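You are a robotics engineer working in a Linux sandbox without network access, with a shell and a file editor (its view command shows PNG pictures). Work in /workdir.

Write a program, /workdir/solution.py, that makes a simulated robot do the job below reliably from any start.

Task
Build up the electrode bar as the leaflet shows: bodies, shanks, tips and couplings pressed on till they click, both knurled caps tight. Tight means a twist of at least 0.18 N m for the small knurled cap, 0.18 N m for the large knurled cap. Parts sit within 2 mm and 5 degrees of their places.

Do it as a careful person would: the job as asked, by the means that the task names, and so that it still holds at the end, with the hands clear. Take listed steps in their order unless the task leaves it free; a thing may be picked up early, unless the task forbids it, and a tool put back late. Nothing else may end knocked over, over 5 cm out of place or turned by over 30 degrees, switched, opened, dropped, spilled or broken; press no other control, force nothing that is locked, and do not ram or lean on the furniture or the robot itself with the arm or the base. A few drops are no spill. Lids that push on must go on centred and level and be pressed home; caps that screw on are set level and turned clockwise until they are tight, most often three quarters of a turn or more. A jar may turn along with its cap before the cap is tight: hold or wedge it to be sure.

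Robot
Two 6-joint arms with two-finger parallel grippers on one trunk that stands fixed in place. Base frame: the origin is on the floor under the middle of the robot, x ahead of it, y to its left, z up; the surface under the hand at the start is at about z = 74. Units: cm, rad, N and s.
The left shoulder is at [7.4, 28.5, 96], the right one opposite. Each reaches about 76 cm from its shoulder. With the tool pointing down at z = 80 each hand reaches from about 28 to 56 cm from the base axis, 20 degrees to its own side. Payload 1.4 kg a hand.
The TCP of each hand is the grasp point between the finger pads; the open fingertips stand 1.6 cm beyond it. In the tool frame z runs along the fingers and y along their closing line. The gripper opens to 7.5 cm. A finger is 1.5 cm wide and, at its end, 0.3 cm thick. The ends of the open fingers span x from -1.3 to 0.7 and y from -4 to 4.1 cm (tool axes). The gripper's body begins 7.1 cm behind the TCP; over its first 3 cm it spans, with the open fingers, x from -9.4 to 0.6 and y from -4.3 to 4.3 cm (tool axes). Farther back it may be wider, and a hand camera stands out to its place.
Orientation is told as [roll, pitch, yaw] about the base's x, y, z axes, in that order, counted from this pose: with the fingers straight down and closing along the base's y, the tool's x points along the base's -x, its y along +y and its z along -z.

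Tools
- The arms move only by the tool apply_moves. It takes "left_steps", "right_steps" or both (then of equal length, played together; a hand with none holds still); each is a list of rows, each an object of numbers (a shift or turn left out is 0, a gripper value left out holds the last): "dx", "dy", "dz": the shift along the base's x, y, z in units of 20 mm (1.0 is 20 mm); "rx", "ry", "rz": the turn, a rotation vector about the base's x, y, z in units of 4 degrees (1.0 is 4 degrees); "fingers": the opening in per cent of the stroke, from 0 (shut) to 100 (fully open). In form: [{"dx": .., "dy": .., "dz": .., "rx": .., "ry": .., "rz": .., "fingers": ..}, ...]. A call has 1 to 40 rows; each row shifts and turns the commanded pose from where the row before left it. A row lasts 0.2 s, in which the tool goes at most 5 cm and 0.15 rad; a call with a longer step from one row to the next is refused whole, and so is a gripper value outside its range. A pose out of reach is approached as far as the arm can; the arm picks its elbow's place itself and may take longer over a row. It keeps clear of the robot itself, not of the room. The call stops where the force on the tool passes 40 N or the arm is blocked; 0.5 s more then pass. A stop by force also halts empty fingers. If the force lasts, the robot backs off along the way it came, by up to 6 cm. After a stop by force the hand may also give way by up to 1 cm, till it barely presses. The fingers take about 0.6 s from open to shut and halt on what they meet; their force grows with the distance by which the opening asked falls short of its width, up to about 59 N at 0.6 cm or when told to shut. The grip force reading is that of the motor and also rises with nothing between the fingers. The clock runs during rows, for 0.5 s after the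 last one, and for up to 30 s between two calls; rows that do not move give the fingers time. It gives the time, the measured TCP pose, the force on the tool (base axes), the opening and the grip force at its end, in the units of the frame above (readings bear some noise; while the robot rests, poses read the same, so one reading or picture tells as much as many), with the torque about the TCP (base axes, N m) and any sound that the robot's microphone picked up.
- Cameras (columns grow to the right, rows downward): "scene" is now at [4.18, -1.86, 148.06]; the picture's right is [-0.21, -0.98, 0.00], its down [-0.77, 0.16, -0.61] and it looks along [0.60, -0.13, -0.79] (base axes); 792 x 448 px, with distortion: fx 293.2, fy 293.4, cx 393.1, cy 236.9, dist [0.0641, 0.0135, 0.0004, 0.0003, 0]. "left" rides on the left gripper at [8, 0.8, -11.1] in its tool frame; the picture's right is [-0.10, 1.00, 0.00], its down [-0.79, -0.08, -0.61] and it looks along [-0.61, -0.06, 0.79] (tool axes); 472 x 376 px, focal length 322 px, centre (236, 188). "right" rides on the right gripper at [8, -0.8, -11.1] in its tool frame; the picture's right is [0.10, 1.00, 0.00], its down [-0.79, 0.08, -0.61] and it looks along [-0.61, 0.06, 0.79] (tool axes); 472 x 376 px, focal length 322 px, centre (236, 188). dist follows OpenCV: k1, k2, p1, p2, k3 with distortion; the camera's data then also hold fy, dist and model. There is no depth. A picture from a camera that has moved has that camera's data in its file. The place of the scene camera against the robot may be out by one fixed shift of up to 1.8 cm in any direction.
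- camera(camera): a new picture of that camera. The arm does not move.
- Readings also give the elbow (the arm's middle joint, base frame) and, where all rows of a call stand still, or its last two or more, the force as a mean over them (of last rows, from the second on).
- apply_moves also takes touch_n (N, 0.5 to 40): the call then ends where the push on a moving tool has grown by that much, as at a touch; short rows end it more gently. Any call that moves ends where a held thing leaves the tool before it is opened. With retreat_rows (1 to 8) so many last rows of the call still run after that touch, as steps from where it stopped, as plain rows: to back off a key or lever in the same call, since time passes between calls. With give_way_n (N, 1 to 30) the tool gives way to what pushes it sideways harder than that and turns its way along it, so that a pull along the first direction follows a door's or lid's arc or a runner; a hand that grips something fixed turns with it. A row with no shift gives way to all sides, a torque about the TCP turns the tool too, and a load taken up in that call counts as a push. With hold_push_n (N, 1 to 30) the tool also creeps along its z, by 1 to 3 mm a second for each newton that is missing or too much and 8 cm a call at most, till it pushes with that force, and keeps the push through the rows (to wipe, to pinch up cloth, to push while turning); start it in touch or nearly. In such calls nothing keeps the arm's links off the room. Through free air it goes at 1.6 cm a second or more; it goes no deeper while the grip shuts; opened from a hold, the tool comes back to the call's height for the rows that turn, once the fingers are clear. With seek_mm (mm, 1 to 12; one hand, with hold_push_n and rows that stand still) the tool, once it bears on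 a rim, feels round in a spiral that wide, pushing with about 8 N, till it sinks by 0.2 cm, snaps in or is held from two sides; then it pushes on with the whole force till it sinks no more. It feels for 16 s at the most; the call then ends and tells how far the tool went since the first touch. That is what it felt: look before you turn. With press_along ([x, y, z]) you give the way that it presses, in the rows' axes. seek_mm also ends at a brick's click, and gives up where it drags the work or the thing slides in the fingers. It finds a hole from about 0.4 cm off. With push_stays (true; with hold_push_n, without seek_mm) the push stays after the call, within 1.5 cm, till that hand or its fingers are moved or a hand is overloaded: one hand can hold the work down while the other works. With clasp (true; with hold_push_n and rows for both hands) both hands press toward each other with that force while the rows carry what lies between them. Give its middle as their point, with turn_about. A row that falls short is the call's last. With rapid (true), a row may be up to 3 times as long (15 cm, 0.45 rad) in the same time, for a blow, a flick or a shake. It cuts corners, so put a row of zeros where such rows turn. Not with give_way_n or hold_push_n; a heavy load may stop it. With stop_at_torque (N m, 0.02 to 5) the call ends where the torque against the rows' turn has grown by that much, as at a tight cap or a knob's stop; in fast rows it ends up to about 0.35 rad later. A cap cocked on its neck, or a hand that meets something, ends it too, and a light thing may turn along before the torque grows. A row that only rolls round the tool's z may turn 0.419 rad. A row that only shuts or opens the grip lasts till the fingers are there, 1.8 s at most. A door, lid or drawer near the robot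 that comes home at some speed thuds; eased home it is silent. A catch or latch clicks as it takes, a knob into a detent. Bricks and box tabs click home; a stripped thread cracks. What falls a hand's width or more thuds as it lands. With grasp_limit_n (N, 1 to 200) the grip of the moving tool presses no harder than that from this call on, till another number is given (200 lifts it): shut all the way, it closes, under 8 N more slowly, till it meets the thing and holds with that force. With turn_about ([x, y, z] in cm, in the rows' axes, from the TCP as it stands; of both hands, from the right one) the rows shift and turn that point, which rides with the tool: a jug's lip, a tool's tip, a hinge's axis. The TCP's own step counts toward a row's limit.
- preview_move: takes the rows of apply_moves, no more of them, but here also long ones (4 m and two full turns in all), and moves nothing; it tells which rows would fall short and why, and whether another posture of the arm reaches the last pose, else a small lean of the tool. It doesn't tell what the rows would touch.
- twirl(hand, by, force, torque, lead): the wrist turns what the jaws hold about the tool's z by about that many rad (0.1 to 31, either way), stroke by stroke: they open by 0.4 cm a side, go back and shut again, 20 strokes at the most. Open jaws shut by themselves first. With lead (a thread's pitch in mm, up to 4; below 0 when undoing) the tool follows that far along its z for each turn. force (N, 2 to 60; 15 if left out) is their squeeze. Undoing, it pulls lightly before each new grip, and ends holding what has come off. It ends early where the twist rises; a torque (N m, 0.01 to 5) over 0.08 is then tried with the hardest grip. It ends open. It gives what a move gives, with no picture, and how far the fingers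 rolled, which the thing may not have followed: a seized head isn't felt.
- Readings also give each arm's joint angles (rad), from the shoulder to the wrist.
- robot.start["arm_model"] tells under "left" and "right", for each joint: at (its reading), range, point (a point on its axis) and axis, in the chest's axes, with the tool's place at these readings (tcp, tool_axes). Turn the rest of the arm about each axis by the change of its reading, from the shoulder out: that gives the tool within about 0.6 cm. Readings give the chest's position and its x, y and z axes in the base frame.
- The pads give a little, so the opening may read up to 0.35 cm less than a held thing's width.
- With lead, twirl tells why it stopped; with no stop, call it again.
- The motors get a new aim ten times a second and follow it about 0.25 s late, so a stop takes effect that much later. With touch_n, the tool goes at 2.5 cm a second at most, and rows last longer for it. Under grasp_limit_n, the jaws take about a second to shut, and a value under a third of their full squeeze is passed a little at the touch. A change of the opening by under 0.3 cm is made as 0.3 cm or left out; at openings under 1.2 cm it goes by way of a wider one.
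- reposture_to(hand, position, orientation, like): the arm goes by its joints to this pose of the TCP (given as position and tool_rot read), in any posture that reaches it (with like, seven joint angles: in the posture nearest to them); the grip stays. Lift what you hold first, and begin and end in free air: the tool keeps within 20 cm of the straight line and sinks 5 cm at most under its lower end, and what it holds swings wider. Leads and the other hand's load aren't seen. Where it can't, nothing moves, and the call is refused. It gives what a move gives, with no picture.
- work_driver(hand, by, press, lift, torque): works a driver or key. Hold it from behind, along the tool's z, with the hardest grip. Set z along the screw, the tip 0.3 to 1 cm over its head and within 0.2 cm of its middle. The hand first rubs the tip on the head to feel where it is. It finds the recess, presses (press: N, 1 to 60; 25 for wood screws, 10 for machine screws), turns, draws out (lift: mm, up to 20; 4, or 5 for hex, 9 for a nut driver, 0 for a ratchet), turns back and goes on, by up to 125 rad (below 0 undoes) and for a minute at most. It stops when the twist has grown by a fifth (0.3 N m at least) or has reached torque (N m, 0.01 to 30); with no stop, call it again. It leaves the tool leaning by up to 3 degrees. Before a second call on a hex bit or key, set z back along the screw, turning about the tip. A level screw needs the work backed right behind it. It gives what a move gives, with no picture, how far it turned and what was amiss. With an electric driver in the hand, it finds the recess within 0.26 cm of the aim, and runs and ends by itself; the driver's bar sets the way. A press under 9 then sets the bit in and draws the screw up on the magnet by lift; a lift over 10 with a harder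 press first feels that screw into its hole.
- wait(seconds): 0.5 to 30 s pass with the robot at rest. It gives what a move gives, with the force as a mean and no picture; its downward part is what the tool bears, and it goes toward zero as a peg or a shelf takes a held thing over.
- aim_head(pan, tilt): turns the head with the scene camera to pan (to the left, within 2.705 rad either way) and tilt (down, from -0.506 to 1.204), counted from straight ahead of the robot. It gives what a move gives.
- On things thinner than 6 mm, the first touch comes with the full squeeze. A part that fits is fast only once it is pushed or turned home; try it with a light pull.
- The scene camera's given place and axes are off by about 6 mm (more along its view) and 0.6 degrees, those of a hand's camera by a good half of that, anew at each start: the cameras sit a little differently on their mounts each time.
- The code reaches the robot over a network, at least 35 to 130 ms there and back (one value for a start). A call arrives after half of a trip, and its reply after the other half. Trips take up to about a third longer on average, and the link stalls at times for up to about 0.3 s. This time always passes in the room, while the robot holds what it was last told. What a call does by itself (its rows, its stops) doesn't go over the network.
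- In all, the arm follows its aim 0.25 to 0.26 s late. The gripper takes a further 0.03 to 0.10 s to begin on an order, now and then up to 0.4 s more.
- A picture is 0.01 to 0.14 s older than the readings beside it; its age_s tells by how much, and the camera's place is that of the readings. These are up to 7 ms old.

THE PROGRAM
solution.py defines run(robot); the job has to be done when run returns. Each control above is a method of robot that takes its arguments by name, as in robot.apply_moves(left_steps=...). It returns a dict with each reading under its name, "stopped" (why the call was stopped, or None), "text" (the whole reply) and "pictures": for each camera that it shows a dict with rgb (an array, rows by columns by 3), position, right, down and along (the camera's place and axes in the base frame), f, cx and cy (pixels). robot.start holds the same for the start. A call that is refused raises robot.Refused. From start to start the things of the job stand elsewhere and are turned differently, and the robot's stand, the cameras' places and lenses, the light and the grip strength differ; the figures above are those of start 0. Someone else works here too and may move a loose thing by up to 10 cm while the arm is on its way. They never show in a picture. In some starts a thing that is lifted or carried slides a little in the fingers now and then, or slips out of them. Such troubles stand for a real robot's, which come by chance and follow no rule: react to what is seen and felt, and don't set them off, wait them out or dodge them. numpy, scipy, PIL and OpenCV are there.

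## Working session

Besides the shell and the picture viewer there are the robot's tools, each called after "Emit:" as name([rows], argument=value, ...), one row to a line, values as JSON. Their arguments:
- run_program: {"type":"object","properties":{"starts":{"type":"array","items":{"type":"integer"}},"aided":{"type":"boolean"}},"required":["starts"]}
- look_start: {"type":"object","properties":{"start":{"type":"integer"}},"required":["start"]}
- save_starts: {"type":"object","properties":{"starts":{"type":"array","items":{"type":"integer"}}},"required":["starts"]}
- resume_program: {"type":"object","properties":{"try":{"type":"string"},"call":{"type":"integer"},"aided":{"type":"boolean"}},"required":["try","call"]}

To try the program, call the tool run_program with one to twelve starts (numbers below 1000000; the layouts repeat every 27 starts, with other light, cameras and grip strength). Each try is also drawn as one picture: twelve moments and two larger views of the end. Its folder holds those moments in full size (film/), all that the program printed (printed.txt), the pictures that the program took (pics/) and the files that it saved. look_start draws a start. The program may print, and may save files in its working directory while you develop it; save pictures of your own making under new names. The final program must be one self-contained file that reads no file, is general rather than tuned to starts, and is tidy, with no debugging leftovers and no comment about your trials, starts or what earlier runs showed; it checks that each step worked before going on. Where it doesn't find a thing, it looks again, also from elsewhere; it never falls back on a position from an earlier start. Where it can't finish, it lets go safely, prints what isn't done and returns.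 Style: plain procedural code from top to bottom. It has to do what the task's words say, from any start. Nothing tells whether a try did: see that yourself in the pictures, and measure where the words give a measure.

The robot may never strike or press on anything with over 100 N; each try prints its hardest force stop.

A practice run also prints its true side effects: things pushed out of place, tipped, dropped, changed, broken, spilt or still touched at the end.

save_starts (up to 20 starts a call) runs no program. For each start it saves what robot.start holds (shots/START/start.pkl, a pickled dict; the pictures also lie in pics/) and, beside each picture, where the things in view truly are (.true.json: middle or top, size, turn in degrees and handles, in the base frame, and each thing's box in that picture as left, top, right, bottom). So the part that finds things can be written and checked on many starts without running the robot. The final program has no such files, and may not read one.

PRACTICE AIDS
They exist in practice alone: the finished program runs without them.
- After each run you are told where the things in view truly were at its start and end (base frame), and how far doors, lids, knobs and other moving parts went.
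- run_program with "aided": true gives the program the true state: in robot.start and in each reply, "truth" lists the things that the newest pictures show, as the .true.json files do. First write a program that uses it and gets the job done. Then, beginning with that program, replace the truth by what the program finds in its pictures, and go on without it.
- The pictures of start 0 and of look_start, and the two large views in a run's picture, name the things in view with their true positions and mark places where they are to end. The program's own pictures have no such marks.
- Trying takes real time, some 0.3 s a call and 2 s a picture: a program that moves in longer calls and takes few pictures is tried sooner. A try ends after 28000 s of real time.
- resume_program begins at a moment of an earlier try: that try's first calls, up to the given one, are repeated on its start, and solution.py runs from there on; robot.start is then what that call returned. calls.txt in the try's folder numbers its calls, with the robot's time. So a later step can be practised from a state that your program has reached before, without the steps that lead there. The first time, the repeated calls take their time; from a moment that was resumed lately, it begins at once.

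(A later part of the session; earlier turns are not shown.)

```bash
cd /workdir && cat src/p3_things.py
```

```text
# ---------------------------------------------------------------------------------------------- things

def turned_shape(colour, *pieces):
    """A turned part. Each piece is a convex run of (height, radius) from the end that goes in first."""
    angles = np.arange(20) * np.pi / 10
    ring = np.stack([np.cos(angles), np.sin(angles), 0 * angles], -1) * 1.008
    radius = max(r for piece in pieces for _, r in piece)
    length = max(z for piece in pieces for z, _ in piece)
    lying = [(about(2, yaw) @ about(1, np.pi / 2), radius) for yaw in np.radians(np.arange(0, 360, 15))]
    return dict(colour=colour, radius=radius, length=length, middle=np.array([0, 0, length / 2]), extent=length,
                pieces=[np.vstack([ring * r + z * UP for z, r in piece]) for piece in pieces],
                drums=np.array([(piece[0][0], piece[-1][0], max(r for _, r in piece)) for piece in pieces]),
                rests=[(np.eye(3), length / 2)] + lying)


def block_shape(colour, size, tilt, yaws):
    half = np.array(size) / 2
    corners = box_corners(-half, half)
    height = -(corners @ about(1, tilt).T)[:, 2].min()
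    return dict(colour=colour, half=half, middle=np.zeros(3), extent=max(size), pieces=[corners],
                rests=[(about(2, yaw) @ about(1, tilt), height) for yaw in np.radians(yaws)])


def drum(low, high, radius):
    return [(low, radius), (high, radius)]


def body(r):
    return turned_shape('copper', drum(0, 1.57, 0.78), drum(1.57, 3.55, r), drum(3.55, 4.35, r - 0.35))


def pin(r):
    return turned_shape('dark', drum(0, 1.55, r), drum(1.55, 1.75, r + 0.35), [(1.75, r), (3.5, r), (4.1, 0.4 * r)])


def cap(r):
    return turned_shape('copper', [(0, r), (2.6, r), (2.75, r - 0.13)])


def shank(length):
    return turned_shape('copper', drum(0, 1.6, 0.78), drum(1.6, length - 1.05, 1.07), drum(length - 1.05, length, 0.69))


def coupling(colour):
    return turned_shape(colour, drum(0, 1.38, 0.49), drum(1.38, 3.42, 0.99), drum(3.42, 4.65, 0.53))


TIP = turned_shape('copper', [(0, 0.92), (1.5, 0.92), (1.85, 0.78), (2.15, 0.35)])
SHAPES = {'leaflet': block_shape('white', (0.3, 42.4, 30), 0.52, np.arange(-30, 31, 3)),
          'white holder': block_shape('white', (11.2, 12, 2.6), 0, np.arange(0, 180, 6)),
          'black holder': block_shape('dark', (10.4, 17, 2.8), 0, np.arange(0, 180, 6)),
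          'small body': body(1.24), 'large body': body(1.64),
          'small bush': turned_shape('yellow', drum(0, 2.75, 0.67)), 'large bush': turned_shape('yellow', drum(0, 2.75, 0.87)),
          'small pin': pin(0.29), 'large pin': pin(0.47), 'small cap': cap(1.21), 'large cap': cap(1.63),
          'long tube': turned_shape('white', drum(0, 7.8, 0.35)), 'short tube': turned_shape('white', drum(0, 5.8, 0.35)),
          'long shank': shank(7.6), 'short shank': shank(5.6), 'first tip': TIP, 'second tip': TIP,
          'blue coupling': coupling('blue'), 'red coupling': coupling('red')}
FURNITURE = ('leaflet', 'white holder', 'black holder')
TUBE_FOOT, HOLDER_TOP = 0.6, 2.8

THINGS = {}     # for each thing: its shape, its pose and its state ('lost', 'loose', 'held' or 'mounted')


def middle_of(thing):
    return thing['pos'] + thing['rot'] @ thing['middle']


def placed(thing, middle, rot, sunk=0.0):
    """A copy of the thing at another pose. So much of its lower end is sunk out of sight."""
    return dict(thing, pos=middle - rot @ thing['middle'], rot=rot, sunk=sunk)


def pieces_of(thing):
    floor = [-np.inf, -np.inf, thing['sunk'] or -np.inf]
    return [thing['pos'] + np.maximum(piece, floor) @ thing['rot'].T for piece in thing['pieces']]


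def bar_pieces():
    pos, rot = WORLD['bar']
    return [pos + box_corners((*-half, 0), (*half, top)) @ rot.T for half, top in ((BAR_HALF, BAR_TOP), (PLATE_HALF, PLATE_TOP))]


def evidence(view, colour):
    """For each pixel, from -1 to 1: has it this colour? Colours are judged against the bench's."""
    if 'colours' not in view:
        log = np.log(view['image'] + 10)
        tones = np.stack([log[..., 0] - log[..., 1], log[..., 2] - log[..., 1], log[..., 1]], -1)
        grey = np.median(tones[arm_mask(view) > 0], axis=0)
        bench = (tones[..., 0] < grey[0] - 0.14) & (np.abs(tones[..., 1] - grey[1]) < 0.16) & (tones[..., 2] > 4.1)
        u, v, light = np.moveaxis(tones - (np.median(tones[bench], axis=0) if bench.sum() > 2000 else [-0.24, 0, 4.85]), -1, 0)
        size, hue = np.hypot(u, v), np.degrees(np.arctan2(v, u))

        def tint(low, high, least):
            return np.minimum(np.minimum(hue - low, high - hue) / 5, (size - least) / 0.12)

        neutral = (0.2 - np.hypot(np.maximum(u - 0.25, 0), v)) / 0.08
        brass = np.minimum(tint(-75, -25, 0.33), 0.4)
        white = np.minimum(neutral, np.minimum((u - 0.12) / 0.06, (light + 0.2) / 0.25))
        view['colours'] = dict(
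            copper=np.maximum(tint(-54, -14, 0.36), np.minimum(white, np.minimum((light - 0.4) / 0.1, 0.4))),
            yellow=tint(-90, -54, 0.36), red=np.maximum(tint(-18, 12, 0.6), brass), blue=np.maximum(tint(70, 140, 0.22), brass),
            dark=np.minimum(neutral, np.minimum((2.5 * u - light - 0.65) / 0.2, (-0.12 - light) / 0.12)), white=white,
            bench=np.minimum((0.14 - u) / 0.05, (0.14 - np.abs(v)) / 0.05))
    return np.clip(view['colours'][colour], -1, 1).astype(np.float32)


def clutter(view, thing):
    """The pixels where the thing can't be told from what else is known, and those where it may be hidden."""
    alike, other = arm_mask(view), np.zeros(view['image'].shape[:2], np.uint8)
    bar, plate = bar_pieces()
    paint(alike if thing['colour'] == 'copper' else other, view, [bar])
    if thing['colour'] == 'dark':
        alike |= paint(np.zeros_like(other), view, [plate]) & ~other
    for known in THINGS.values():
        if known['name'] != thing['name'] and known['state'] != 'lost':
            same = known['colour'] == thing['colour'] or known['name'] == 'leaflet' or (thing['colour'], known['name']) == ('dark', 'white holder')
            if same or 'tube' not in thing['name'] or known['name'] != 'black holder':
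                paint(alike if same else other, view, pieces_of(known))
    return grown(alike, 2), grown(other, 1)


def outline(view, thing):
    """Points along the thing's outline in a picture, their pixels and their outward normals."""
    hulls = []
    for piece in pieces_of(thing):
        corners = piece[cv2.convexHull(project(view, piece).astype(np.float32), returnPoints=False).ravel()]
        pixels = project(view, corners)
        sides = np.roll(pixels, -1, 0) - pixels
        hulls.append((corners, pixels, unit(sides[:, ::-1] * [1, -1]), np.r_[0, np.cumsum(np.linalg.norm(sides, axis=1))]))
    spacing = max(2.0, sum(hull[3][-1] for hull in hulls) / 200)
    found = []
    for corners, _, normals, run in hulls:
        where = np.interp(np.arange(spacing / 2, run[-1], spacing), run, np.arange(len(run)))
        side = where.astype(int)
        points = corners[side] + (where % 1)[:, None] * (np.roll(corners, -1, 0) - corners)[side]
        pixels = project(view, points)
        beyond = pixels + 1.2 * normals[side]
        free = np.all([((beyond[:, None] - hull[1]) * hull[2]).sum(2).max(1) > 0 for hull in hulls], axis=0)
        found.append((points[free], pixels[free], normals[side][free]))
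    return [np.concatenate(column) for column in zip(*found)]


def refine(thing, view, prior, reaches=(0.6, 0.4, 0.25, 0.15, 0.15), mask=None):
    """Moves a copy of the thing till its outline fits. It gets the share of edges that agree, and that was in view."""
    thing, start = dict(thing, fit=0.0, seen=0.0), thing
    if not in_picture(view, middle_of(thing), thing['extent'] / 2):
        return thing
    image = 20 * evidence(view, thing['colour'])[..., None]
    mask = np.bitwise_or(*clutter(view, thing)) if mask is None else mask
    grain = max(0.08, thing['extent'] / 60)
    for reach in reaches:
        middle = middle_of(thing)
        points, pixels, normals = outline(view, thing)
        seen = unmasked(mask, pixels)
        if seen.sum() < 8:
            return dict(start, fit=0.0, seen=0.0)
        scale = max(1.0, grain * view['f'] / np.linalg.norm(middle - view['pos']))
        shifts, strengths = find_edges(image, pixels[seen], normals[seen], round(scale * reach / 0.08), -np.ones((seen.sum(), 1)))
        slopes = edge_slopes(view, points[seen], normals[seen], middle)
        step, information, fit = robust_step(slopes / scale, shifts / scale, strengths, reach / 0.08, prior, change_of(start, thing))
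        thing = dict(changed(thing, step), fit=fit, seen=seen.mean(), information=information)
    return thing


def change_of(thing, moved):
    return np.r_[middle_of(moved) - middle_of(thing), turn_vector(moved['rot'] @ thing['rot'].T)]


def changed(thing, step):
    return placed(thing, middle_of(thing) + step[:3], turn(step[3:]) @ thing['rot'], thing['sunk'])


def in_picture(view, point, radius=0.0):
    depth = (point - view['pos']) @ view['rot'][:, 2]
    return depth > 5 and (np.abs(project(view, point) - view['centre']) < view['centre'] + radius * view['f'] / depth).all()


def resting_prior(thing, height):
    """How freely a thing at rest may differ from its guessed pose, given how well its height is known."""
    tilt = 0.005 if thing['rot'][2, 2] > 0.8 and not thing['sunk'] else height / 4
    return spread(2, 2, height, tilt, tilt, 0.3)


def weighed(view, thing):
    """The evidence for the thing, without what else is known."""
    alike, other = clutter(view, thing)
    image = evidence(view, thing['colour'])
    return np.where(other > 0, np.maximum(image, 0), image) * (alike == 0)


def seeds(view, image, thing, height):
    """The places on the bench where patches of the picture could be the thing."""
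    patches = cv2.morphologyEx((image > 0.45).astype(np.uint8), cv2.MORPH_CLOSE, np.ones((3, 3), np.uint8))
    count, labels, stats, _ = cv2.connectedComponentsWithStats(patches)
    depth = cv2.blur(patches.astype(np.float32), (2 * int(thing['extent']) + 3,) * 2)
    for label in np.flatnonzero(stats[:, 4] > 12)[1:]:
        rows, columns = np.nonzero(labels == label)
        weights = depth[rows, columns] ** 4
        place = at_height(view, np.array([columns @ weights, rows @ weights]) / weights.sum(), height)
        area = stats[label, 4] * (np.linalg.norm(place - view['pos']) / view['f']) ** 2
        if 0.03 < area / thing['extent'] ** 2 < 8 and 20 < place[0] < 95 and -80 < place[1] < 60:
            yield place


def best_rest(thing, seed, views, images):
    """The thing in that resting pose near a seed in which it covers most evidence. That area is its merit."""
    cell = max(0.2, thing['extent'] / 30)
    shift, half = 14, int(0.65 * thing['extent'] / cell) + 6
    grid = np.stack(np.meshgrid(*[np.arange(-half - shift, half + shift + 1) * cell] * 2, [0.0]), -1)[:, :, 0] + seed
    maps = []
    for view, image in zip(views, images):
        if in_picture(view, seed):
            pixels = project(view, grid)
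            maps.append((view, sample(image, pixels) * unmasked(np.zeros(image.shape), pixels)))
    maps = sorted(maps, key=lambda pair: -np.abs(pair[1][half:-half, half:-half]).sum())[:3]
    rests = [(rot, TABLE + height, 0.0) for rot, height in thing['rests']]
    if 'tube' in thing['name']:
        rests[0] = (np.eye(3), rests[0][1] + TUBE_FOOT, HOLDER_TOP - TUBE_FOOT)
    best = dict(thing, merit=0.0)
    for rot, height, sunk in rests if maps else ():
        guess, score = placed(thing, np.r_[seed[:2], height], rot, sunk), 0
        for view, flat in maps:
            stencil, down = np.zeros((8 * half + 4,) * 2, np.uint8), view['pos'][2] - seed[2]
            for piece in pieces_of(guess):
                cast = view['pos'] + (piece - view['pos']) * down / np.maximum(view['pos'][2] - piece[:, 2:], 1) - seed
                cv2.fillConvexPoly(stencil, cv2.convexHull(np.rint(32 * (cast[:, :2] / cell + half) + 12).astype(np.int32)), 255, shift=3)
            stencil = cv2.resize(stencil, None, fx=0.25, fy=0.25, interpolation=cv2.INTER_AREA).astype(np.float32) / 255
            cover = cv2.matchTemplate(flat, stencil, cv2.TM_CCORR)
            score = score + (0.9 * cv2.dilate(cover, np.ones((3, 3))) + 0.1 * cover) * cell ** 2 * down / np.linalg.norm(view['pos'] - seed) / len(maps)
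        row, column = np.unravel_index(np.argmax(score), score.shape)
        if score[row, column] > best['merit']:
            best = dict(guess, merit=score[row, column], pos=guess['pos'] + cell * np.array([column - shift, row - shift, 0]))
    return dict(best, fit=None)


def fuse(thing, views, height):
    """Fits a thing at rest in each picture, and weighs the results."""
    matrix, vector, fits = resting_prior(thing, height), np.zeros(6), [(0.0, 1e-3)]
    for view in views:
        found = refine(thing, view, resting_prior(thing, min(height, 0.15)))
        fits.append((found['fit'], found['seen']))
        if found['fit'] > 0.45 and found['seen'] > 0.3:
            ray = np.r_[middle_of(found) - view['pos'], 0, 0, 0]
            noise = np.diag([(0.006 * np.linalg.norm(ray)) ** 2] * 3 + [0.01 ** 2] * 3) + np.outer(ray, ray) * 0.06 ** 2
            weight = np.linalg.inv(np.linalg.inv(found['information'] + spread(9, 9, 9, 2, 2, 2)) + noise)
            matrix, vector = matrix + weight, vector + weight @ change_of(thing, found)
    fit, seen = np.transpose(fits)
    return dict(changed(thing, np.linalg.solve(matrix, vector)), fit=fit @ seen ** 2 / (seen @ seen), seen=seen.max())


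def settle(thing, views):
    """Refines a thing that was just found. It may lie on the bar's plate, and either way round."""
    bar_pos, bar_rot = WORLD['bar']
    ends = (thing['pos'] + np.outer(np.linspace(0, 2, 5), thing['rot'] @ thing['middle']) - bar_pos) @ bar_rot
    height = 0.5 if 'drums' in thing and (np.abs(ends[:, :2]) < PLATE_HALF + 0.8).all(1).any() else 0.05
    found = fuse(thing, views, height)
    if len(thing['pieces']) > 1 and abs(thing['rot'][2, 2]) < 0.5:
        back = fuse(placed(found, middle_of(found), found['rot'] @ about(0, np.pi)), views, height)
        found = back if back['fit'] > found['fit'] else found
    return found


def search(names, views):
    """Looks for lost things in these pictures, the plainest first."""
    for colour in dict.fromkeys(THINGS[name]['colour'] for name in names):
        guesses = {}
        while lost := [THINGS[name] for name in names if THINGS[name]['state'] == 'lost' and THINGS[name]['colour'] == colour]:
            images = [weighed(view, lost[0]) for view in views]
            height = TABLE + lost[0]['rests'][0][1] + (1.7 if 'tube' in lost[0]['name'] else 0)
            for place in [place for view, image in zip(views, images) for place in seeds(view, image, lost[0], height)]:
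                for thing in lost:
                    if all(np.linalg.norm(place - key[1:]) > 1.8 for key in guesses if key[0] == thing['name']):
                        guesses[(thing['name'], *place)] = best_rest(thing, place, views, images)
            while guesses:
                key = max(guesses, key=lambda key: guesses[key]['merit'])
                found = guesses[key]
                if found['merit'] <= 0.2 or found['fit'] is not None:
                    break
                found = settle(found, views)
                guesses[key] = dict(found, merit=found['merit'] * found['fit'] ** 2 * (found['fit'] > 0.5 and found['seen'] > 0.4))
            if not guesses or found['merit'] <= 0.2:
                break
            THINGS[found['name']] = dict(found, state='loose')
            guesses = {key: guess for key, guess in guesses.items() if key[0] != found['name']
                       and np.linalg.norm(middle_of(guess) - middle_of(found)) > (guess['extent'] + found['extent']) / 2 + 1}
```

```bash
cd /workdir && cat src/p4_room.py src/p5_plan.py
```

```text
# ---------------------------------------------------------------------------------------------- room to move

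MAP_CORNER, MAP_CELL, MAP_SIZE = np.array([10.0, -85.0]), 0.2, (450, 800)
MAP_RINGS = np.array([0, 0.2, 0.4, 0.6, 1.0, 1.4, 2.0])


def surface(piece, spacing):
    """Points spread over a convex piece."""
    shares = np.array([(i, j, 12 - i - j) for i in range(13) for j in range(13 - i)]) / 12
    points = np.vstack([piece, (shares @ piece[ConvexHull(piece).simplices]).reshape(-1, 3)])
    kept = []
    while len(points):
        kept.append(points[0])
        points = points[np.linalg.norm(points - points[0], axis=1) > 0.8 * spacing]
    return np.array(kept)


def hand_point_table():
    """Points on the shut hand: x, y, z, the side to which they open, and the room that they need."""
    rows = []
    for i, piece in enumerate(hand_pieces(0, True)):
        spacing, margin = ((0.55, 0.12), (1.2, 0.4), (2.0, 0.7))[min(i // 2, 2)]
        rows += [(*point, (1 - 2 * (i % 2)) * (i < 6), margin) for point in surface(piece, spacing)]
    return np.array(rows)


HAND_POINTS = hand_point_table()


def hand_points(gap):
    return HAND_POINTS[:, :3] + np.outer(HAND_POINTS[:, 3], [0, gap / 2, 0]), HAND_POINTS[:, 4]


def carried(pos, rot, points):
    """Points given in a frame, for one pose of it or an array of poses."""
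    return pos[..., None, :] + points @ np.swapaxes(rot, -1, -2)


def map_bench(without=()):
    """Maps the height of all that stands on the bench, and the highest within some distances."""
    heights = np.zeros(MAP_SIZE, np.float32)
    standing = [thing for thing in THINGS.values() if thing['state'] in ('loose', 'mounted') and thing['name'] not in without]
    for piece in bar_pieces() + [piece for thing in standing for piece in pieces_of(dict(thing, sunk=0.0))]:
        cells = (piece[:, :2] - MAP_CORNER) / MAP_CELL
        low, high = np.clip([np.floor(cells.min(0)), np.ceil(cells.max(0)) + 1], 0, MAP_SIZE).astype(int)
        places = np.stack(np.meshgrid(*map(np.arange, low, high), indexing='ij'), -1) * MAP_CELL + MAP_CORNER
        sides, faces = ConvexHull(piece[:, :2]).equations, ConvexHull(piece).equations
        faces = faces[faces[:, 2] > 0.05]
        inside = (places @ sides[:, :2].T + sides[:, 2] < 0.05).all(-1)
        top = ((places @ faces[:, :2].T + faces[:, 3]) / -faces[:, 2]).min(-1)
        window = heights[low[0]:high[0], low[1]:high[1]]
        window[:] = np.maximum(window, top * inside)
    WORLD['heights'] = np.stack([grown(heights, round(ring / MAP_CELL)) for ring in MAP_RINGS], -1)


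def heights_at(points):
    index = np.clip(np.rint((points[..., :2] - MAP_CORNER) / MAP_CELL).astype(int), 0, np.array(MAP_SIZE) - 1)
    return index[..., 0], index[..., 1]


def room_of(points, margins):
    """For each set of points, how much more room it has than it needs: to the things, and to the bench."""
    rows, columns = heights_at(points)
    near = points[..., 2] < WORLD['heights'][rows, columns, -1] + 2
    above = np.maximum(points[near][:, 2:] - WORLD['heights'][rows[near], columns[near]], 0)
    distance = np.full(near.shape, 2.0)
    distance[near] = np.hypot(above, np.r_[0, MAP_RINGS[1:] + MAP_RINGS[:-1]] / 2).min(1)
    return (distance - margins).min(-1), (points[..., 2] - TABLE - margins).min(-1)


def hand_room(pos, rot, gap, load=None):
    points, margins = hand_points(gap)
    if load is not None:
        extra = carried(*load['grasp'], np.vstack(load['pieces'])[::3])
        points, margins = np.vstack([points, extra]), np.r_[margins, np.full(len(extra), 0.3)]
    return room_of(carried(pos, rot, points), margins)


def room_between_hands(pos, rot, gap, other_gap):
    """The spare room of a hand at poses given in the other hand's tool frame."""
    points, margins = hand_points(gap)
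    points = carried(pos, rot, points).astype(np.float32)
    planes = [np.unique(ConvexHull(piece).equations.round(4), axis=0).astype(np.float32) for piece in hand_pieces(other_gap, True)]
    return (np.min([(points @ faces[:, :3].T + faces[:, 3]).max(-1) for faces in planes], axis=0) - margins).min(-1)


def room_between_arms(hand, q, other_q):
    """The spare room between the arms' links."""
    links = []
    for name, angles in ((hand, q), (OTHER[hand], other_q)):
        _, rot, joints, _ = true_chain(name, angles)
        ends = np.vstack([joints[1:5], joints[4] + 6 * rot[:, 2]])
        links.append(np.vstack([np.linspace(a, b, 5) for a, b in zip(ends, ends[1:])]))
    return np.linalg.norm(links[0][:, None] - links[1], axis=2).min() - 13


def relative(frame, pos, rot):
    """Poses as seen from a frame."""
    return (pos - frame[0]) @ frame[1], frame[1].T @ rot


def compose(frame, pos, rot):
    return frame[0] + (frame[1] @ pos[..., None])[..., 0], frame[1] @ rot


def inverted(pos, rot):
    return -pos @ rot, rot.T


def backed(pos, rot, distance):
    """Tool poses drawn back along the fingers."""
    return pos - distance * rot[..., 2], rot


def room_on_the_way(hand, stations, gap):
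    """The spare room at the poses that the hand passes as its joints move evenly from station to station."""
    other = ARM[OTHER[hand]]
    angles = [readings_for(hand, *station) for station in stations]
    angles = np.vstack([np.linspace(a, b, int(np.abs(b - a).max() / 0.04) + 2) for a, b in zip(angles, angles[1:])])
    pos, rot = (np.array(column) for column in zip(*(true_chain(hand, q)[:2] for q in angles)))
    room = np.minimum(*hand_room(pos, rot, gap, THINGS.get(ARM[hand]['held'])))
    if np.linalg.norm(pos - pose(OTHER[hand])[0], axis=1).min() < 50:
        room = np.minimum(room, room_between_hands(*relative(pose(OTHER[hand]), pos, rot), gap, other['gap']))
    return np.minimum(room, [room_between_arms(hand, q, other['q']) for q in angles])


def parking(hand):
    return np.array([20, 48 * SIDE[hand], 100.0]), tool_rotation(0.5 * SIDE[hand])


def lifted(hand, station):
    """Stations above or behind a station that the arm reaches, the nearest first."""
    pos, rot = station
    inward = unit(np.array([6, 30 * SIDE[hand], pos[2]]) - pos)
    options = [pos + shift for shift in (6 * UP, -6 * rot[:, 2], 6 * UP + 5 * inward, 12 * UP + 4 * inward, 10 * UP + 12 * inward)]
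    return [[]] + [[(option, rot)] for option in options if ease(hand, option, rot) > -0.2]


def travel(hand, pos, rot, gap=None):
    """Takes the hand to a pose by a way that is clear."""
    start, goal = pose(hand), (pos, rot)
    wide = max(ARM[hand]['gap'], gap or 0)
    home = [(np.array([30, 22 * SIDE[hand], 96.0]), tool_rotation(-0.3 * SIDE[hand]))]
    ways = [first + between + last for between in ([], home) for first in lifted(hand, start) for last in lifted(hand, goal)]
    best = (-np.inf, [])
    for way in sorted(ways, key=lambda way: len(way) + 3 * any(station is home[0] for station in way)):
        room = room_on_the_way(hand, [start, *way, goal], wide)
        needed = np.minimum(1.0, np.minimum(room[0] + 0.15 * np.arange(len(room)), room[-1] + 0.15 * np.arange(len(room))[::-1]))
        best = max(best, ((room - needed).min(), way), key=lambda option: option[0])
        if best[0] > -0.1:
            break
    if best[0] < -0.8:
        raise Trouble(f'the {hand} hand has no clear way')
    commands = [ARM[hand]['command']] + [as_read(hand, *station) for station in (*best[1], goal)]
    reply = play({hand: [step for a, b in zip(commands, commands[1:]) for step in jointwise(hand, a, b)]}, gap)
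    if reply['stopped']:
        raise Trouble(f"the {hand} hand was stopped: {reply['stopped']}")


def park(hand):
    if np.linalg.norm(pose(hand)[0] - parking(hand)[0]) > 4:
        travel(hand, *parking(hand))


def viewpoint(hand, points, distance, earlier=(), gap=0.0):
    """The tool pose from which the hand's camera shows these points best, and from another side than before."""
    yaw, lean, roll, ray = (a.ravel() for a in np.meshgrid(np.arange(-160, 161, 16), np.arange(-24, 49, 12), (-15, 0, 15), (0.25, 0.45)))
    rot = tool_rotation(*np.radians([yaw, lean, roll]))
    rays = (rot @ np.stack([-np.sin(ray), 0 * ray, np.cos(ray)], -1)[..., None])[..., 0]
    mount, target = ARM[hand]['mount'], points.mean(0)
    rot, rays, far = np.tile(rot, (3, 1, 1)), np.tile(rays, (3, 1)), np.repeat([1, 1.25, 1.6], len(rot))
    eyes = target - distance * far[:, None] * rays
    pos = eyes - rot @ mount[0]
    reached = (ease(hand, pos, rot) > 0.2) & (pos[:, 0] > 20)
    pos, rot, rays, far, eyes = (a[reached] for a in (pos, rot, rays, far, eyes))
    camera = dict(WORLD['lens'][hand], pos=mount[0], rot=mount[1])
    mask = grown(paint(np.zeros(camera['size'], np.uint8), camera, hand_pieces(gap, False)), 10)
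    shown = unmasked(mask, project(camera, (points - pos[:, None]) @ rot))
    for step in (1.5, 3, 5):
        between = points + step * unit(eyes[:, None] - points)
        shown &= between[..., 2] > WORLD['heights'][(*heights_at(between), 0)]
    cost = 5 * (1 - shown.mean(1)) + 2 * (far - 1) + 3 * np.maximum(0.8 + rays[:, 2], 0)
    cost += 0.15 * np.linalg.norm(readings_for(hand, pos, rot) - ARM[hand]['q'], axis=1)
    for view in earlier:
        cost += 1.2 * np.exp(-(np.linalg.norm(rays - unit(target - view['pos']), axis=1) / 0.4) ** 2)
        cost += 0.5 * np.exp(-(np.linalg.norm(rot[:, :, 1] - view['tools'][view['name']][1][:, 1], axis=1) / 0.7) ** 2) if view['name'] == hand else 0
    for i in np.argsort(cost)[:200]:
        if min(hand_room(pos[i], rot[i], max(gap, 3), THINGS.get(ARM[hand]['held']))) > 1.0 and pos[i][2] > TABLE + 7:
            return pos[i], rot[i]
    raise Trouble(f'the {hand} hand finds no place to look from')


# ---------------------------------------------------------------------------------------------- planning

AZIMUTHS = about(2, np.radians(np.arange(0, 360, 10)))
BACK_OFF = 3.5


def grip_drum(thing):
    """The stretch of a part that the fingers take: its low end, its high end and its radius."""
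    return thing['drums'][-1] - [0, 0.4, 0] if 'pin' in thing['name'] else max(thing['drums'], key=lambda drum: drum[2])


def grasps_of(thing):
    """The ways to hold a part: its pose in the tool frame, the slant of its axis there, and a cost."""
    low, high, radius = grip_drum(thing)
    axis_points = np.arange(low + 0.025, high, 0.05)
    grasps = []
    for slant in np.radians([0, 10, 20, 30, 40, 48, 55, 65, 78, 90, 105, 120, -12, -25, -40, -55, -68, -80, -90, -105, -120]):
        rot = about(1, slant + np.pi)
        crosswise = abs(slant) > 1
        for depth in (0.62, 0.28) if radius < 0.9 and crosswise else (0.62,):
            for level in np.arange(high + 0.2, low - 0.1, -max(0.35, (high - low) / 9)):
                pos = np.array([-0.15, 0, 1.6 - depth]) - level * rot[:, 2]
                x, _, z = (pos + axis_points[:, None] * rot[:, 2]).T
                touching = axis_points[(z < 1.6) & (x < 0.5) & (x > -0.6 - 0.9 * (1.55 - z))]
                lowest = ((np.array([[0.5, 0, 1.6], [-0.65, 0, 1.6], [-3.1, 0, -1.2], [0.6, 0, -1.2]]) - pos) @ rot[:, 2]).min()
                if len(touching) >= 14 and touching.max() - level < 2.2 and ('pin' not in thing['name'] or lowest > low + 0.1):
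                    off_middle = abs(touching.mean() - thing['length'] / 2) if crosswise else 0
                    cost = 2.5 * max(0, 1.35 - 0.05 * len(touching)) + 0.25 * off_middle + 2 * (0.62 - depth)
                    grasps.append(dict(pose=(pos, rot), slant=slant, level=level, cost=cost, index=len(grasps)))
    return grasps


def holds(hand, thing, grasps, lift):
    """For those grasps by which the hand can hold the part at its pose: the cost, the tool's pose and the opening."""
    frame = axis_frame(thing['rot'][:, 2]) @ AZIMUTHS
    tools = [compose((thing['pos'], frame), *inverted(*grasp['pose'])) for grasp in grasps]
    if not tools:
        return {}
    pos, rot = (np.concatenate(column) for column in zip(*tools))
    which = np.repeat(np.arange(len(grasps)), len(AZIMUTHS))
    reach = np.minimum(ease(hand, pos, rot), ease(hand, pos + lift * UP, rot) + 0.1)
    keep = (reach > 0) & (rot[:, 2, 2] < -0.5) & (np.abs(rot[:, 2, 1]) < 0.4)
    pos, rot, which, reach = pos[keep], rot[keep], which[keep], reach[keep]
    base = 1.5 * np.maximum(1 - reach, 0) ** 2 + 1.5 * (1 + rot[:, 2, 2]) + 6 * rot[:, 2, 1] ** 2
    width, found = 2 * grip_drum(thing)[2], {}
    for spare, extra in ((1.2, 0), (0.6, 0.8)):
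        gap = max(width + spare, 1.3)
        things, bench = hand_room(pos, rot, gap)
        clear = (things > 0) & (bench > 0)
        things[clear] = np.minimum(things[clear], hand_room(*backed(pos[clear], rot[clear], 0.5 * BACK_OFF), gap)[0])
        cost = base + extra + 5 * np.maximum(0.6 - things, 0) ** 2 + 3 * np.maximum(0.25 - bench, 0)
        for i in np.flatnonzero((things > 0) & (bench > 0)):
            grasp = grasps[which[i]]
            if cost[i] + grasp['cost'] < found.get(grasp['index'], dict(cost=np.inf))['cost']:
                found[grasp['index']] = dict(cost=cost[i] + grasp['cost'], hand=hand, grasp=grasp, tool=(pos[i], rot[i]), gap=gap)
    return found


def handover_turns(thing, given, taken):
    """The taker's poses in the giver's tool frame at which the hands have room, and that room."""
    width = 2 * grip_drum(thing)[2]
    pos, rot = compose((given[0], given[1] @ AZIMUTHS[::2]), *inverted(*taken))
    room = room_between_hands(pos, rot, width, width)
    clear = room > 0.05
    for back in (0, 2) if clear.any() else ():
        room[clear] = np.minimum(room[clear], room_between_hands(*backed(pos[clear], rot[clear], back), width + 1.4, width + 1.4))
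    return pos[room > 0.05], rot[room > 0.05], room[room > 0.05]


def handover_place(giver, thing, given, taken):
    """Where one hand can pass a part to the other: a cost and both tools' poses, or None."""
    taker, width = OTHER[giver], 2 * grip_drum(thing)[2]
    turn_pos, turn_rot, turn_room = handover_turns(thing, given, taken)
    if not len(turn_room):
        return None
    angles = np.meshgrid(np.arange(-180, 180, 15), np.arange(-60, 76, 15), np.arange(-60, 61, 15))
    rots = tool_rotation(*(np.radians(a.ravel()) for a in angles))
    places = np.array([(x, y, z) for x in (38, 45) for y in (-12, -2, 8) for z in (TABLE + 11, TABLE + 17)], float)
    pos, rot = np.repeat(places, len(rots), 0), np.tile(rots, (len(places), 1, 1))
    reach = ease(giver, pos, rot)
    pos, rot, reach = pos[reach > 0.4], rot[reach > 0.4], reach[reach > 0.4]
    other_pos, other_rot = compose((pos[:, None], rot[:, None]), turn_pos, turn_rot)
    both = np.minimum(reach[:, None], np.minimum(ease(taker, other_pos, other_rot), ease(taker, *backed(other_pos, other_rot, 5))))
    cost = 1.5 * np.maximum(1 - both, 0) ** 2 + 9 * (both < 0.3) + 5 * np.maximum(0.6 - turn_room, 0) ** 2
    cost += 0.6 * (1 + rot[:, None, 2, 2]) ** 2 + 0.6 * (1 + other_rot[..., 2, 2]) ** 2 + 0.03 * (pos[:, None, 2] - TABLE)
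    for flat in np.argsort(cost, axis=None)[:150]:
        i, j = np.unravel_index(flat, cost.shape)
        tools = (pos[i], rot[i]), (other_pos[i, j], other_rot[i, j])
        if cost[i, j] < 9 and min(min(hand_room(*backed(*tool, back), width + 1.4)) for tool in tools for back in (0, 5)) > 1.0:
            if room_between_arms(giver, readings_for(giver, *tools[0]), readings_for(taker, *tools[1])) > 2:
                return cost[i, j], *tools
    return None


def cheapest(options):
    return sorted(options, key=lambda option: option['cost'])


def route_from(thing, picks, finals, passes):
    """The cheapest way to get a part from one of these picks into one of the final holds."""
    pairs = []
    for pick in picks:
        for final in finals:
            if pick['hand'] == final['hand'] and pick['grasp'] is final['grasp']:
                pairs.append(dict(cost=pick['cost'] + final['cost'], pick=pick, final=final))
            elif pick['hand'] != final['hand'] and pick['grasp']['slant'] * final['grasp']['slant'] <= 2 and \
                    abs(pick['grasp']['slant']) + abs(final['grasp']['slant']) > 0.9 and pick['grasp']['level'] < final['grasp']['level']:
                pairs.append(dict(cost=pick['cost'] + final['cost'] + 1.5, pick=pick, final=final))
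    best, tries = dict(cost=np.inf), 0
    for pair in cheapest(pairs):
        pick, final = pair['pick'], pair['final']
        if pair['cost'] + 0.7 * (pick['hand'] != final['hand']) >= best['cost']:
            continue
        if pick['hand'] == final['hand']:
            return pair
        key = (pick['hand'], pick['grasp']['index'], final['grasp']['index'])
        if key not in passes and tries < 150:
            tries += 1
            passes[key] = handover_place(pick['hand'], thing, pick['grasp']['pose'], final['grasp']['pose'])
        if passes.get(key) and pair['cost'] + passes[key][0] < best['cost']:
            best = dict(pair, cost=pair['cost'] + passes[key][0])
    return best
```

```bash
cd /workdir && cat src/p6_act.py dev_x1.py dev_m.py harness.py lib.py mont.py
```

```text
# ---------------------------------------------------------------------------------------------- looking round

def wake(robot):
    WORLD.update(robot=robot, lens={})
    for name, shape in SHAPES.items():
        THINGS[name] = dict(shape, name=name, state='lost', pos=np.zeros(3), rot=np.eye(3), sunk=0.0)
    for hand in SIDE:
        ARM[hand] = dict(offset=np.zeros(6), shift=np.zeros(3), slack=np.zeros(6), mount=nominal_mount(hand),
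                         sightings=[], calibrated=False, held=None)
    note(robot.start)
    for hand, arm in ARM.items():
        arm['command'] = arm['read']
        view = make_view(hand, robot.start['pictures'][hand])
        WORLD['lens'][hand] = dict(f=view['f'], centre=view['centre'], dist=None, size=view['image'].shape[:2])


def look(hand, points, distance, earlier=(), gap=0.0):
    """Takes a picture of these points."""
    travel(hand, *viewpoint(hand, points, distance, earlier, gap), gap)
    play({hand: [ARM[hand]['command']]})
    return photograph(hand)


def patch(middle, half):
    """Points on the bench round a place."""
    steps = np.linspace(-half, half, 5)
    return np.array([(middle[0] + x, middle[1] + y, TABLE + 1.5) for x in steps for y in steps])


def find_furniture(scene):
    """Finds the leaflet and the holders in a picture from the head, which is first lined up with the bar."""
    camera = camera_on_bar(scene)
    fit_bar(camera, arm_mask(scene), (8, 6, 4, 3, 2, 2), spread(1.5, 1.5, 1.5, .01, .01, .01))
    scene['pos'], scene['rot'] = compose(WORLD['bar'], camera['pos'], camera['rot'])
    for name in FURNITURE:
        THINGS[name]['state'] = 'lost'
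    for name in FURNITURE:
        search([name], [scene])
    map_bench()


def calibrate_hand(hand):
    """Looks at the bar from several sides to learn where the hand truly is. Gives the pictures."""
    arm, views = ARM[hand], []
    line = np.stack(np.meshgrid((-3, 3), np.linspace(-16, 16, 9), [BAR_TOP]), -1).reshape(-1, 3)
    for distance, gap in ((33, 7.5), (28, 0), (26, 3.5), (26, 0), (30, 0), (34, 0)):
        near = line[line[:, 1] * SIDE[hand] > (-20 if distance > 29 else -5)]
        views.append(look(hand, carried(*WORLD['bar'], near), distance, views, gap))
        fit_mount(hand, views)
        place_view(views[-1])
        sight_bar(views[-1], arm_mask(views[-1], 6))
        calibrate()
        arm['calibrated'] = len(arm['sightings']) > 1
        if len(arm['sightings']) > 3:
            return views
    raise Trouble(f"the {hand} hand can't be calibrated")


def sweep(hand):
    """Pictures of the bench on this hand's side."""
    middle = WORLD['bar'][0]
    places = ((62, 8), (64, 26), (58, 44), (38, 42), (38, 24), (35, 6))
    return [look(hand, patch((x, middle[1] + y * SIDE[hand]), 10), 31) for x, y in places]


def survey():
    """Calibrates both hands and finds everything on the bench."""
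    play({hand: jointwise(hand, ARM[hand]['command'], parking(hand)) for hand in ARM})
    note(WORLD['robot'].aim_head(pan=-0.1, tilt=0.98))
    scene = photograph('scene')
    find_bar(scene)
    find_furniture(scene)
    views = []
    for hand in ARM:
        fit_mount(hand, [make_view(hand, WORLD['robot'].start['pictures'][hand])])
    for hand in ARM:
        views += calibrate_hand(hand)
        find_furniture(scene)
        views += sweep(hand)
        park(hand)
    for view in views:
        place_view(view)
    for name in FURNITURE:
        THINGS[name] = settle(THINGS[name], views + [scene])
    search([name for name in THINGS if name not in FURNITURE], views)
    map_bench()


# ---------------------------------------------------------------------------------------------- handling

def reach(hand, pos, rot, tolerance=0.08, gap=None, step=3.0):
    """Moves to a pose nearby and corrects till the tool is there."""
    for _ in range(5):
        now = pose(hand)
        if np.linalg.norm(now[0] - pos) + 4 * np.linalg.norm(turn_vector(rot @ now[1].T)) < 2 * tolerance and gap is None:
            break
        reply = move(hand, pos, rot, gap, step)
        gap = None
        if reply['stopped']:
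            raise Trouble(f"the {hand} hand was stopped: {reply['stopped']}")


def held_part(hand):
    """The part in a hand, at its present pose."""
    thing = THINGS[ARM[hand]['held']]
    thing['pos'], thing['rot'] = compose(pose(hand), *thing['grasp'])
    return thing


def tool_for(thing, grasp, near):
    """The tool pose that holds the part by this grasp, turned round its axis as little as can be from a given one."""
    axis = (near[1] @ grasp[1])[:, 2]
    tilt = np.cross(axis, thing['rot'][:, 2])
    rot = turn(unit(tilt) * angle_between(axis, thing['rot'][:, 2])) @ near[1]
    return thing['pos'] - rot @ grasp[0], rot


def close_on(hand, thing):
    """Shuts the fingers on a part and checks its width."""
    set_gap(hand, 0)
    thing.update(state='held', sunk=0.0, grasp=relative(pose(hand), thing['pos'], thing['rot']))
    pos, rot = thing['grasp']
    axis = unit(rot[:, 2] * [1, 0, 1])
    thing['grasp'] = (pos * [1, 0, 1], about(1, np.arctan2(axis[0], axis[2])))
    ARM[hand]['held'] = thing['name']
    print('gap', hand, thing['name'], ARM[hand]['gap'], 2 * grip_drum(thing)[2], 'y', pos[1])


def save(tag):
    import pickle
    pickle.dump((WORLD['robot'].n, {k: v for k, v in WORLD.items() if k not in ('robot', 'heights')}, ARM, THINGS), open(f'state_{tag}.pkl', 'wb')); print('saved', tag, WORLD['robot'].n)
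def load(robot, path):
    import pickle
    n, w, a, t = pickle.load(open(path, 'rb')); WORLD.update(w, robot=robot); ARM.update(a); THINGS.update(t); map_bench()
def show(hand, tag, target=None):
    p, r = pose(hand); a = ARM[hand]
    print(f"#{WORLD['robot'].n} t={WORLD['robot'].t:.1f}", tag, hand, p, '' if target is None else f'err {p - target[0]} {np.degrees(turn_vector(r @ target[1].T))}', 'cmd-read', a['command'][0] - a['read'][0], 'F', a['force'], 'gap', a['gap'])
def true_of(name):
    w = name.split()
    return [(t['centre'], t['tilt'], t['yaw']) for t in WORLD['robot'].truth or [] if t['name'].split()[-1] == w[-1] and (w[-1] == 'tip' or t['name'].split()[0] == w[0])]
def x_pick(pick, name):
    hand = pick['hand']; thing = THINGS[name]; tool = pick['tool']
    travel(hand, *backed(*tool, BACK_OFF), pick['gap']); show(hand, 'pre', backed(*tool, BACK_OFF))
    reach(hand, *backed(*tool, BACK_OFF), 0.2); view = photograph(hand)
    f = refine(thing, view, resting_prior(thing, 0.05)); print('look', f['fit'], f['seen'], change_of(thing, f), middle_of(f), true_of(name))
    if f['fit'] > .5: thing.update(f)
    tool = tool_for(thing, pick['grasp']['pose'], tool)
    move(hand, *backed(*tool, 1.2)); show(hand, 'near', backed(*tool, 1.2))
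    move(hand, *tool); show(hand, 'at', tool)
    reach(hand, *tool); show(hand, 'at', tool)
    close_on(hand, thing); show(hand, 'shut', tool)
    move(hand, tool[0] + 4 * UP, tool[1]); show(hand, 'lifted'); x_inhand(hand)
def x_inhand(hand):
    view = photograph(hand); thing = held_part(hand)
    f = refine(thing, view, spread(.3, .3, .3, .05, .05, .05)); print('in hand', f['fit'], f['seen'], change_of(thing, f)[:3] @ pose(hand)[1], middle_of(thing), thing['rot'][:, 2], true_of(thing['name']))
def x_pass(route, passes, name):
    giver, taker = route['pick']['hand'], route['final']['hand']; thing = THINGS[name]; width = 2 * grip_drum(thing)[2]
    _, a, b = passes[(giver, route['pick']['grasp']['index'], route['final']['grasp']['index'])]
    travel(giver, *a); reach(giver, *a, 0.3); held_part(giver)
    b = tool_for(thing, route['final']['grasp']['pose'], b)
    travel(taker, *backed(*b, 4), width + 1.4); reach(taker, *backed(*b, 4), .2); view = photograph(taker); photograph(giver)
    f = refine(thing, view, spread(.2, .2, .2, .05, .05, .05)); print('taker look', f['fit'], f['seen'], change_of(thing, f)[:3] @ b[1], middle_of(thing), true_of(name))
    move(taker, *backed(*b, 1.5)); reach(taker, *b); show(taker, 'at', b); photograph(taker); held_part(giver)
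    close_on(taker, thing); show(taker, 'shut', b); show(giver, 'giver', a)
    set_gap(giver, width + 1.4); ARM[giver]['held'] = None
    move(giver, *backed(*pose(giver), 5)); show(taker, 'has', b); x_inhand(taker); park(giver)
def x_insert(final, seat, name, depth, off=(0, 0)):
    hand = final['hand']; thing = THINGS[name]; robot = WORLD['robot']
    tool = tool_for(seat, thing['grasp'], final['tool']); over = (tool[0] + (depth + 2.5) * UP, tool[1])
    travel(hand, *over); reach(hand, *over, .2); x_inhand(hand); save(name.replace(' ', '_') + '_over')
    low = (tool[0] + (depth + .4) * UP + [*off, 0], tool[1]); reach(hand, *low, .05); show(hand, 'low', low); photograph(hand)
    r = play({hand: [ARM[hand]['command']] * 10}, hold_push_n=25, seek_mm=5, press_along=[0, 0, -1]); show(hand, 'pushed', tool)
    x_inhand(hand)
    set_gap(hand, final['gap']); show(hand, 'open', tool); ARM[hand]['held'] = None
    move(hand, *backed(*pose(hand), 4)); photograph(hand); print('truth', true_of(name)); thing.update(pos=seat['pos'], rot=seat['rot'], state='mounted'); map_bench()
def x_part(name, hole, z, depth):
    thing = THINGS[name]; map_bench([name]); G = grasps_of(thing)
    seat = dict(thing, pos=WORLD['bar'][0] + WORLD['bar'][1] @ [0, HOLES[hole][0], z], rot=np.eye(3))
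    picks = [o for h in SIDE for o in holds(h, thing, G, 3).values()]
    finals = [o for h in SIDE for o in holds(h, seat, [g for g in G if abs(g['slant']) < .75], 3).values()]
    passes = {}; route = route_from(thing, picks, finals, passes); print('=====', name, route['cost'])
    if route['cost'] > 50: return
    for k in ('pick', 'final'): o = route[k]; print('    ', k, o['hand'], 'slant %.0f level %.2f cost %.2f gap %.1f' % (np.degrees(o['grasp']['slant']), o['grasp']['level'], o['cost'], o['gap']))
    park(OTHER[route['pick']['hand']]); x_pick(route['pick'], name)
    if route['pick']['hand'] != route['final']['hand']: x_pass(route, passes, name)
    x_insert(route['final'], seat, name, depth); save(name.replace(' ', '_'))
def report():
    for h, a in ARM.items(): print(h, len(a['sightings']), np.degrees(a['offset']), a['shift'], a['mount'][0])
    print('bar', WORLD['bar'][0], np.degrees(turn_vector(WORLD['bar'][1])))
    for t in THINGS.values(): print(t['name'], t['state'], middle_of(t), t['rot'][:, 2], '%.2f' % t.get('fit', 0))
def main(robot):
    wake(robot); survey(); report(); save('survey')
    x_part('large body', 'LARGE', 2.6, 1.6)
    x_part('small body', 'SMALL', 2.6, 1.6)


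def run(robot):
    import sys, pickle, time, traceback
    np.set_printoptions(precision=2, suppress=True, linewidth=200)
    real = sys.stdout; sys.stdout = open('out.txt', 'w', buffering=1); t0 = time.time()
    f = open('log.pkl', 'wb'); pickle.dump(('start', {}, robot.start), f)
    class Proxy:
        Refused = robot.Refused; start = robot.start; n = 0; truth = robot.start.get('truth'); t = 0
        def __getattr__(s, name):
            def g(**k):
                r = getattr(robot, name)(**k); s.n += 1
                pickle.dump((name, k, r), f); f.flush()
                if r.get('truth'): s.truth = r['truth']
                s.t = r.get('time', s.t)
                ex = [l for l in r['text'].split('\n') if not l.startswith(('time', 'left_', 'right_', 'chest', 'head', 'left joints', 'right joints', 'taken'))]
                if ex: print(f'   !! #{s.n} t={s.t}', name, {a: b for a, b in k.items() if 'steps' not in a}, ex)
                return r
            return g
    try:
        main(Proxy())
    except Exception:
        print(traceback.format_exc()); print('CRASH', file=real)
    print('real', round(time.time() - t0), 'cpu', round(time.process_time())); sys.stdout = real
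# offline helpers: load the sources and replay logs
import glob, pickle, json, os, sys
import numpy as np, cv2
np.set_printoptions(precision=2, suppress=True, linewidth=200)
for _f in sorted(glob.glob('/workdir/src/p*.py')):
    exec(compile(open(_f).read(), _f, 'exec'))
def records(run):
    out = []
    with open(f'/workdir/runs/{run}/log.pkl', 'rb') as f:
        while True:
            try: out.append(pickle.load(f))
            except EOFError: return out
def reset(start):
    ARM.clear(); WORLD.clear()
    for hand in SIDE:
        ARM[hand] = dict(offset=np.zeros(6), shift=np.zeros(3), slack=np.zeros(6), mount=nominal_mount(hand), sightings=[], calibrated=False, held=None)
    note(start)
    for hand in SIDE: ARM[hand]['command'] = ARM[hand]['read']
def layout(n):
    things = {}
    for f in glob.glob(f'/workdir/shots/{n}/pics/*.true.json'):
        for t in json.load(open(f))['things']: things[(t['name'], tuple(t['centre']))] = t
    return list(things.values())
def montage(tiles, cols, path):
    H = max(t.shape[0] for t in tiles); W = max(t.shape[1] for t in tiles)
    tiles = [np.pad(np.clip(t, 0, 255).astype(np.uint8), ((0, H - t.shape[0]), (0, W - t.shape[1]), (0, 0))) for t in tiles]
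    while len(tiles) % cols: tiles.append(tiles[0] * 0)
    cv2.imwrite(path, np.vstack([np.hstack(tiles[i:i + cols]) for i in range(0, len(tiles), cols)])[..., ::-1])
def replay_survey(run, hands=('right', 'left')):
    R = records(run); reset(R[0][2]); views = []
    for hand in SIDE: fit_mount(hand, [make_view(hand, R[0][2]['pictures'][hand])])
    for i, (name, k, r) in enumerate(R[1:], 1):
        note(r)
        if name != 'camera': continue
        v = make_view(k['camera'], r['pictures'][k['camera']]); v['n'] = i; v['raw'] = r['pictures'][k['camera']]['rgb']; views.append(v)
        if v['name'] == 'scene': find_bar(v); continue
        if v['name'] not in hands: continue
        own = [u for u in views if u['name'] == v['name']]
        if len(own) <= 4:
            sight_bar(v, arm_mask(v, 6)); calibrate()
            if len(own) == 4: fit_mount(v['name'], own); ARM[v['name']]['calibrated'] = True; calibrate()
    for v in views: place_view(v)
    return views
def part_axis(t):
    a, b = np.radians(t['yaw']), np.radians(t['tilt'])
    return np.array([-np.cos(a) * np.sin(b), -np.sin(a) * np.sin(b), np.cos(b)])
def fresh_things():
    THINGS.clear()
    for name, shape in SHAPES.items(): THINGS[name] = dict(shape, name=name, state='lost', pos=np.zeros(3), rot=np.eye(3), sunk=0.0)
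def short_name(n):
    w = n.split()
    return 'tip' if w[-1] == 'tip' else w[0] + ' ' + w[-1]
def drawn(view, things=None, k=1):
    im = cv2.resize(np.clip(view.get('raw', view['image']), 0, 255).astype(np.uint8), None, fx=k, fy=k, interpolation=cv2.INTER_CUBIC)
    for t in things if things is not None else THINGS.values():
        if t['state'] == 'lost' or not in_picture(view, middle_of(t), 5): continue
        px = (outline(view, t)[1] + .5) * k - .5
        for p in px: cv2.circle(im, (int(round(p[0])), int(round(p[1]))), 0, (255, 0, 255), 1)
    return im if view['name'] == 'scene' else np.ascontiguousarray(im[::-1, ::-1])
def compare(truth):
    for t in THINGS.values():
        c = [u for u in truth if short_name(u['name']) == short_name(t['name'])]
        if t['state'] == 'lost': print(f"{t['name']:14s} LOST", [u['centre'] for u in c]); continue
        m = middle_of(t); u = min(c, key=lambda u: np.linalg.norm(u['centre'] - m)) if c else None
        print(f"{t['name']:14s} {m} fit {t['fit']:.2f} seen {t['seen']:.2f} axis {t['rot'][:,2]}", '' if u is None else f"err {m - u['centre']} dir {t['rot'][:,2] @ part_axis(u):.2f}")
def replay006(n, skip=1):
    L = pickle.load(open(f'/workdir/runs/006_start{n}/log.pkl', 'rb')); S = pickle.load(open(f'/workdir/shots/{n}/start.pkl', 'rb'))
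    reset(S); views = []
    WORLD['bar'] = (np.array([46.8, -12, 74.]), about(2, -0.03))
    for d in L:
        note(d['r'])
        v = make_view(d['cam'], d['pic']); v['raw'] = d['pic']['rgb']; views.append(v)
    views = [v for v in views if v['name'] != 'scene']
    for h in SIDE: fit_mount(h, [v for v in views if v['name'] == h][::3])
    for v in views[::skip]:
        place_view(v); c = sight_bar(v, arm_mask(v, 6)); v['cam'] = c; calibrate()
        if len(ARM[v['name']]['sightings']) >= 4: ARM[v['name']]['calibrated'] = True
    for v in views: place_view(v)
    return views
def true_thing(t):
    name = short_name(t['name']); name = 'first tip' if name == 'tip' else name
    if 'holder' in name: return None
    ax = part_axis(t) * (-1 if name == 'long shank' else 1)
    return placed(dict(SHAPES[name], name=name, state='loose'), np.array(t['centre']), axis_frame(ax), 2.2 if 'tube' in name else 0.0)
def closeup(view, thing, half=4.0, size=200, ev=False):
    m = middle_of(thing); c = project(view, m); r = half * view['f'] / np.linalg.norm(m - view['pos']); k = size / (2 * r)
    M = np.array([[-k, 0, size / 2 + k * c[0]], [0, -k, size / 2 + k * c[1]]])
    src = np.clip(view.get('raw', view['image']), 0, 255).astype(np.uint8) if not ev else np.dstack([(127 + 127 * weighed(view, thing)).astype(np.uint8)] * 3)
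    im = cv2.warpAffine(src, M, (size, size), flags=cv2.INTER_CUBIC)
    for p in outline(view, thing)[1]: cv2.circle(im, tuple(int(round(x)) for x in M @ np.r_[p, 1]), 0, (255, 0, 255), 1)
    cv2.putText(im, '%s %.2f' % (thing['name'], thing.get('fit', 0)), (2, 10), 0, .4, (255, 255, 0), 1)
    return im
import sys,cv2,numpy as np
# usage: mont.py out cols scale rot files...
out,cols,sc,rot=sys.argv[1],int(sys.argv[2]),float(sys.argv[3]),int(sys.argv[4])
ims=[]
for f in sys.argv[5:]:
    im=cv2.imread(f)
    if rot and 'scene' not in f: im=im[::-1,::-1]
    im=cv2.resize(im,None,fx=sc,fy=sc,interpolation=cv2.INTER_CUBIC if sc>=1 else cv2.INTER_AREA)
    cv2.putText(im,f.split('/')[-1][:-4],(4,14),0,0.5,(0,255,255),1)
    ims.append(im)
H=max(i.shape[0] for i in ims);W=max(i.shape[1] for i in ims)
ims=[np.pad(i,((0,H-i.shape[0]),(0,W-i.shape[1]),(0,0))) for i in ims]
while len(ims)%cols: ims.append(ims[0]*0)
cv2.imwrite(out,np.vstack([np.hstack(ims[i:i+cols]) for i in range(0,len(ims),cols)]))
```

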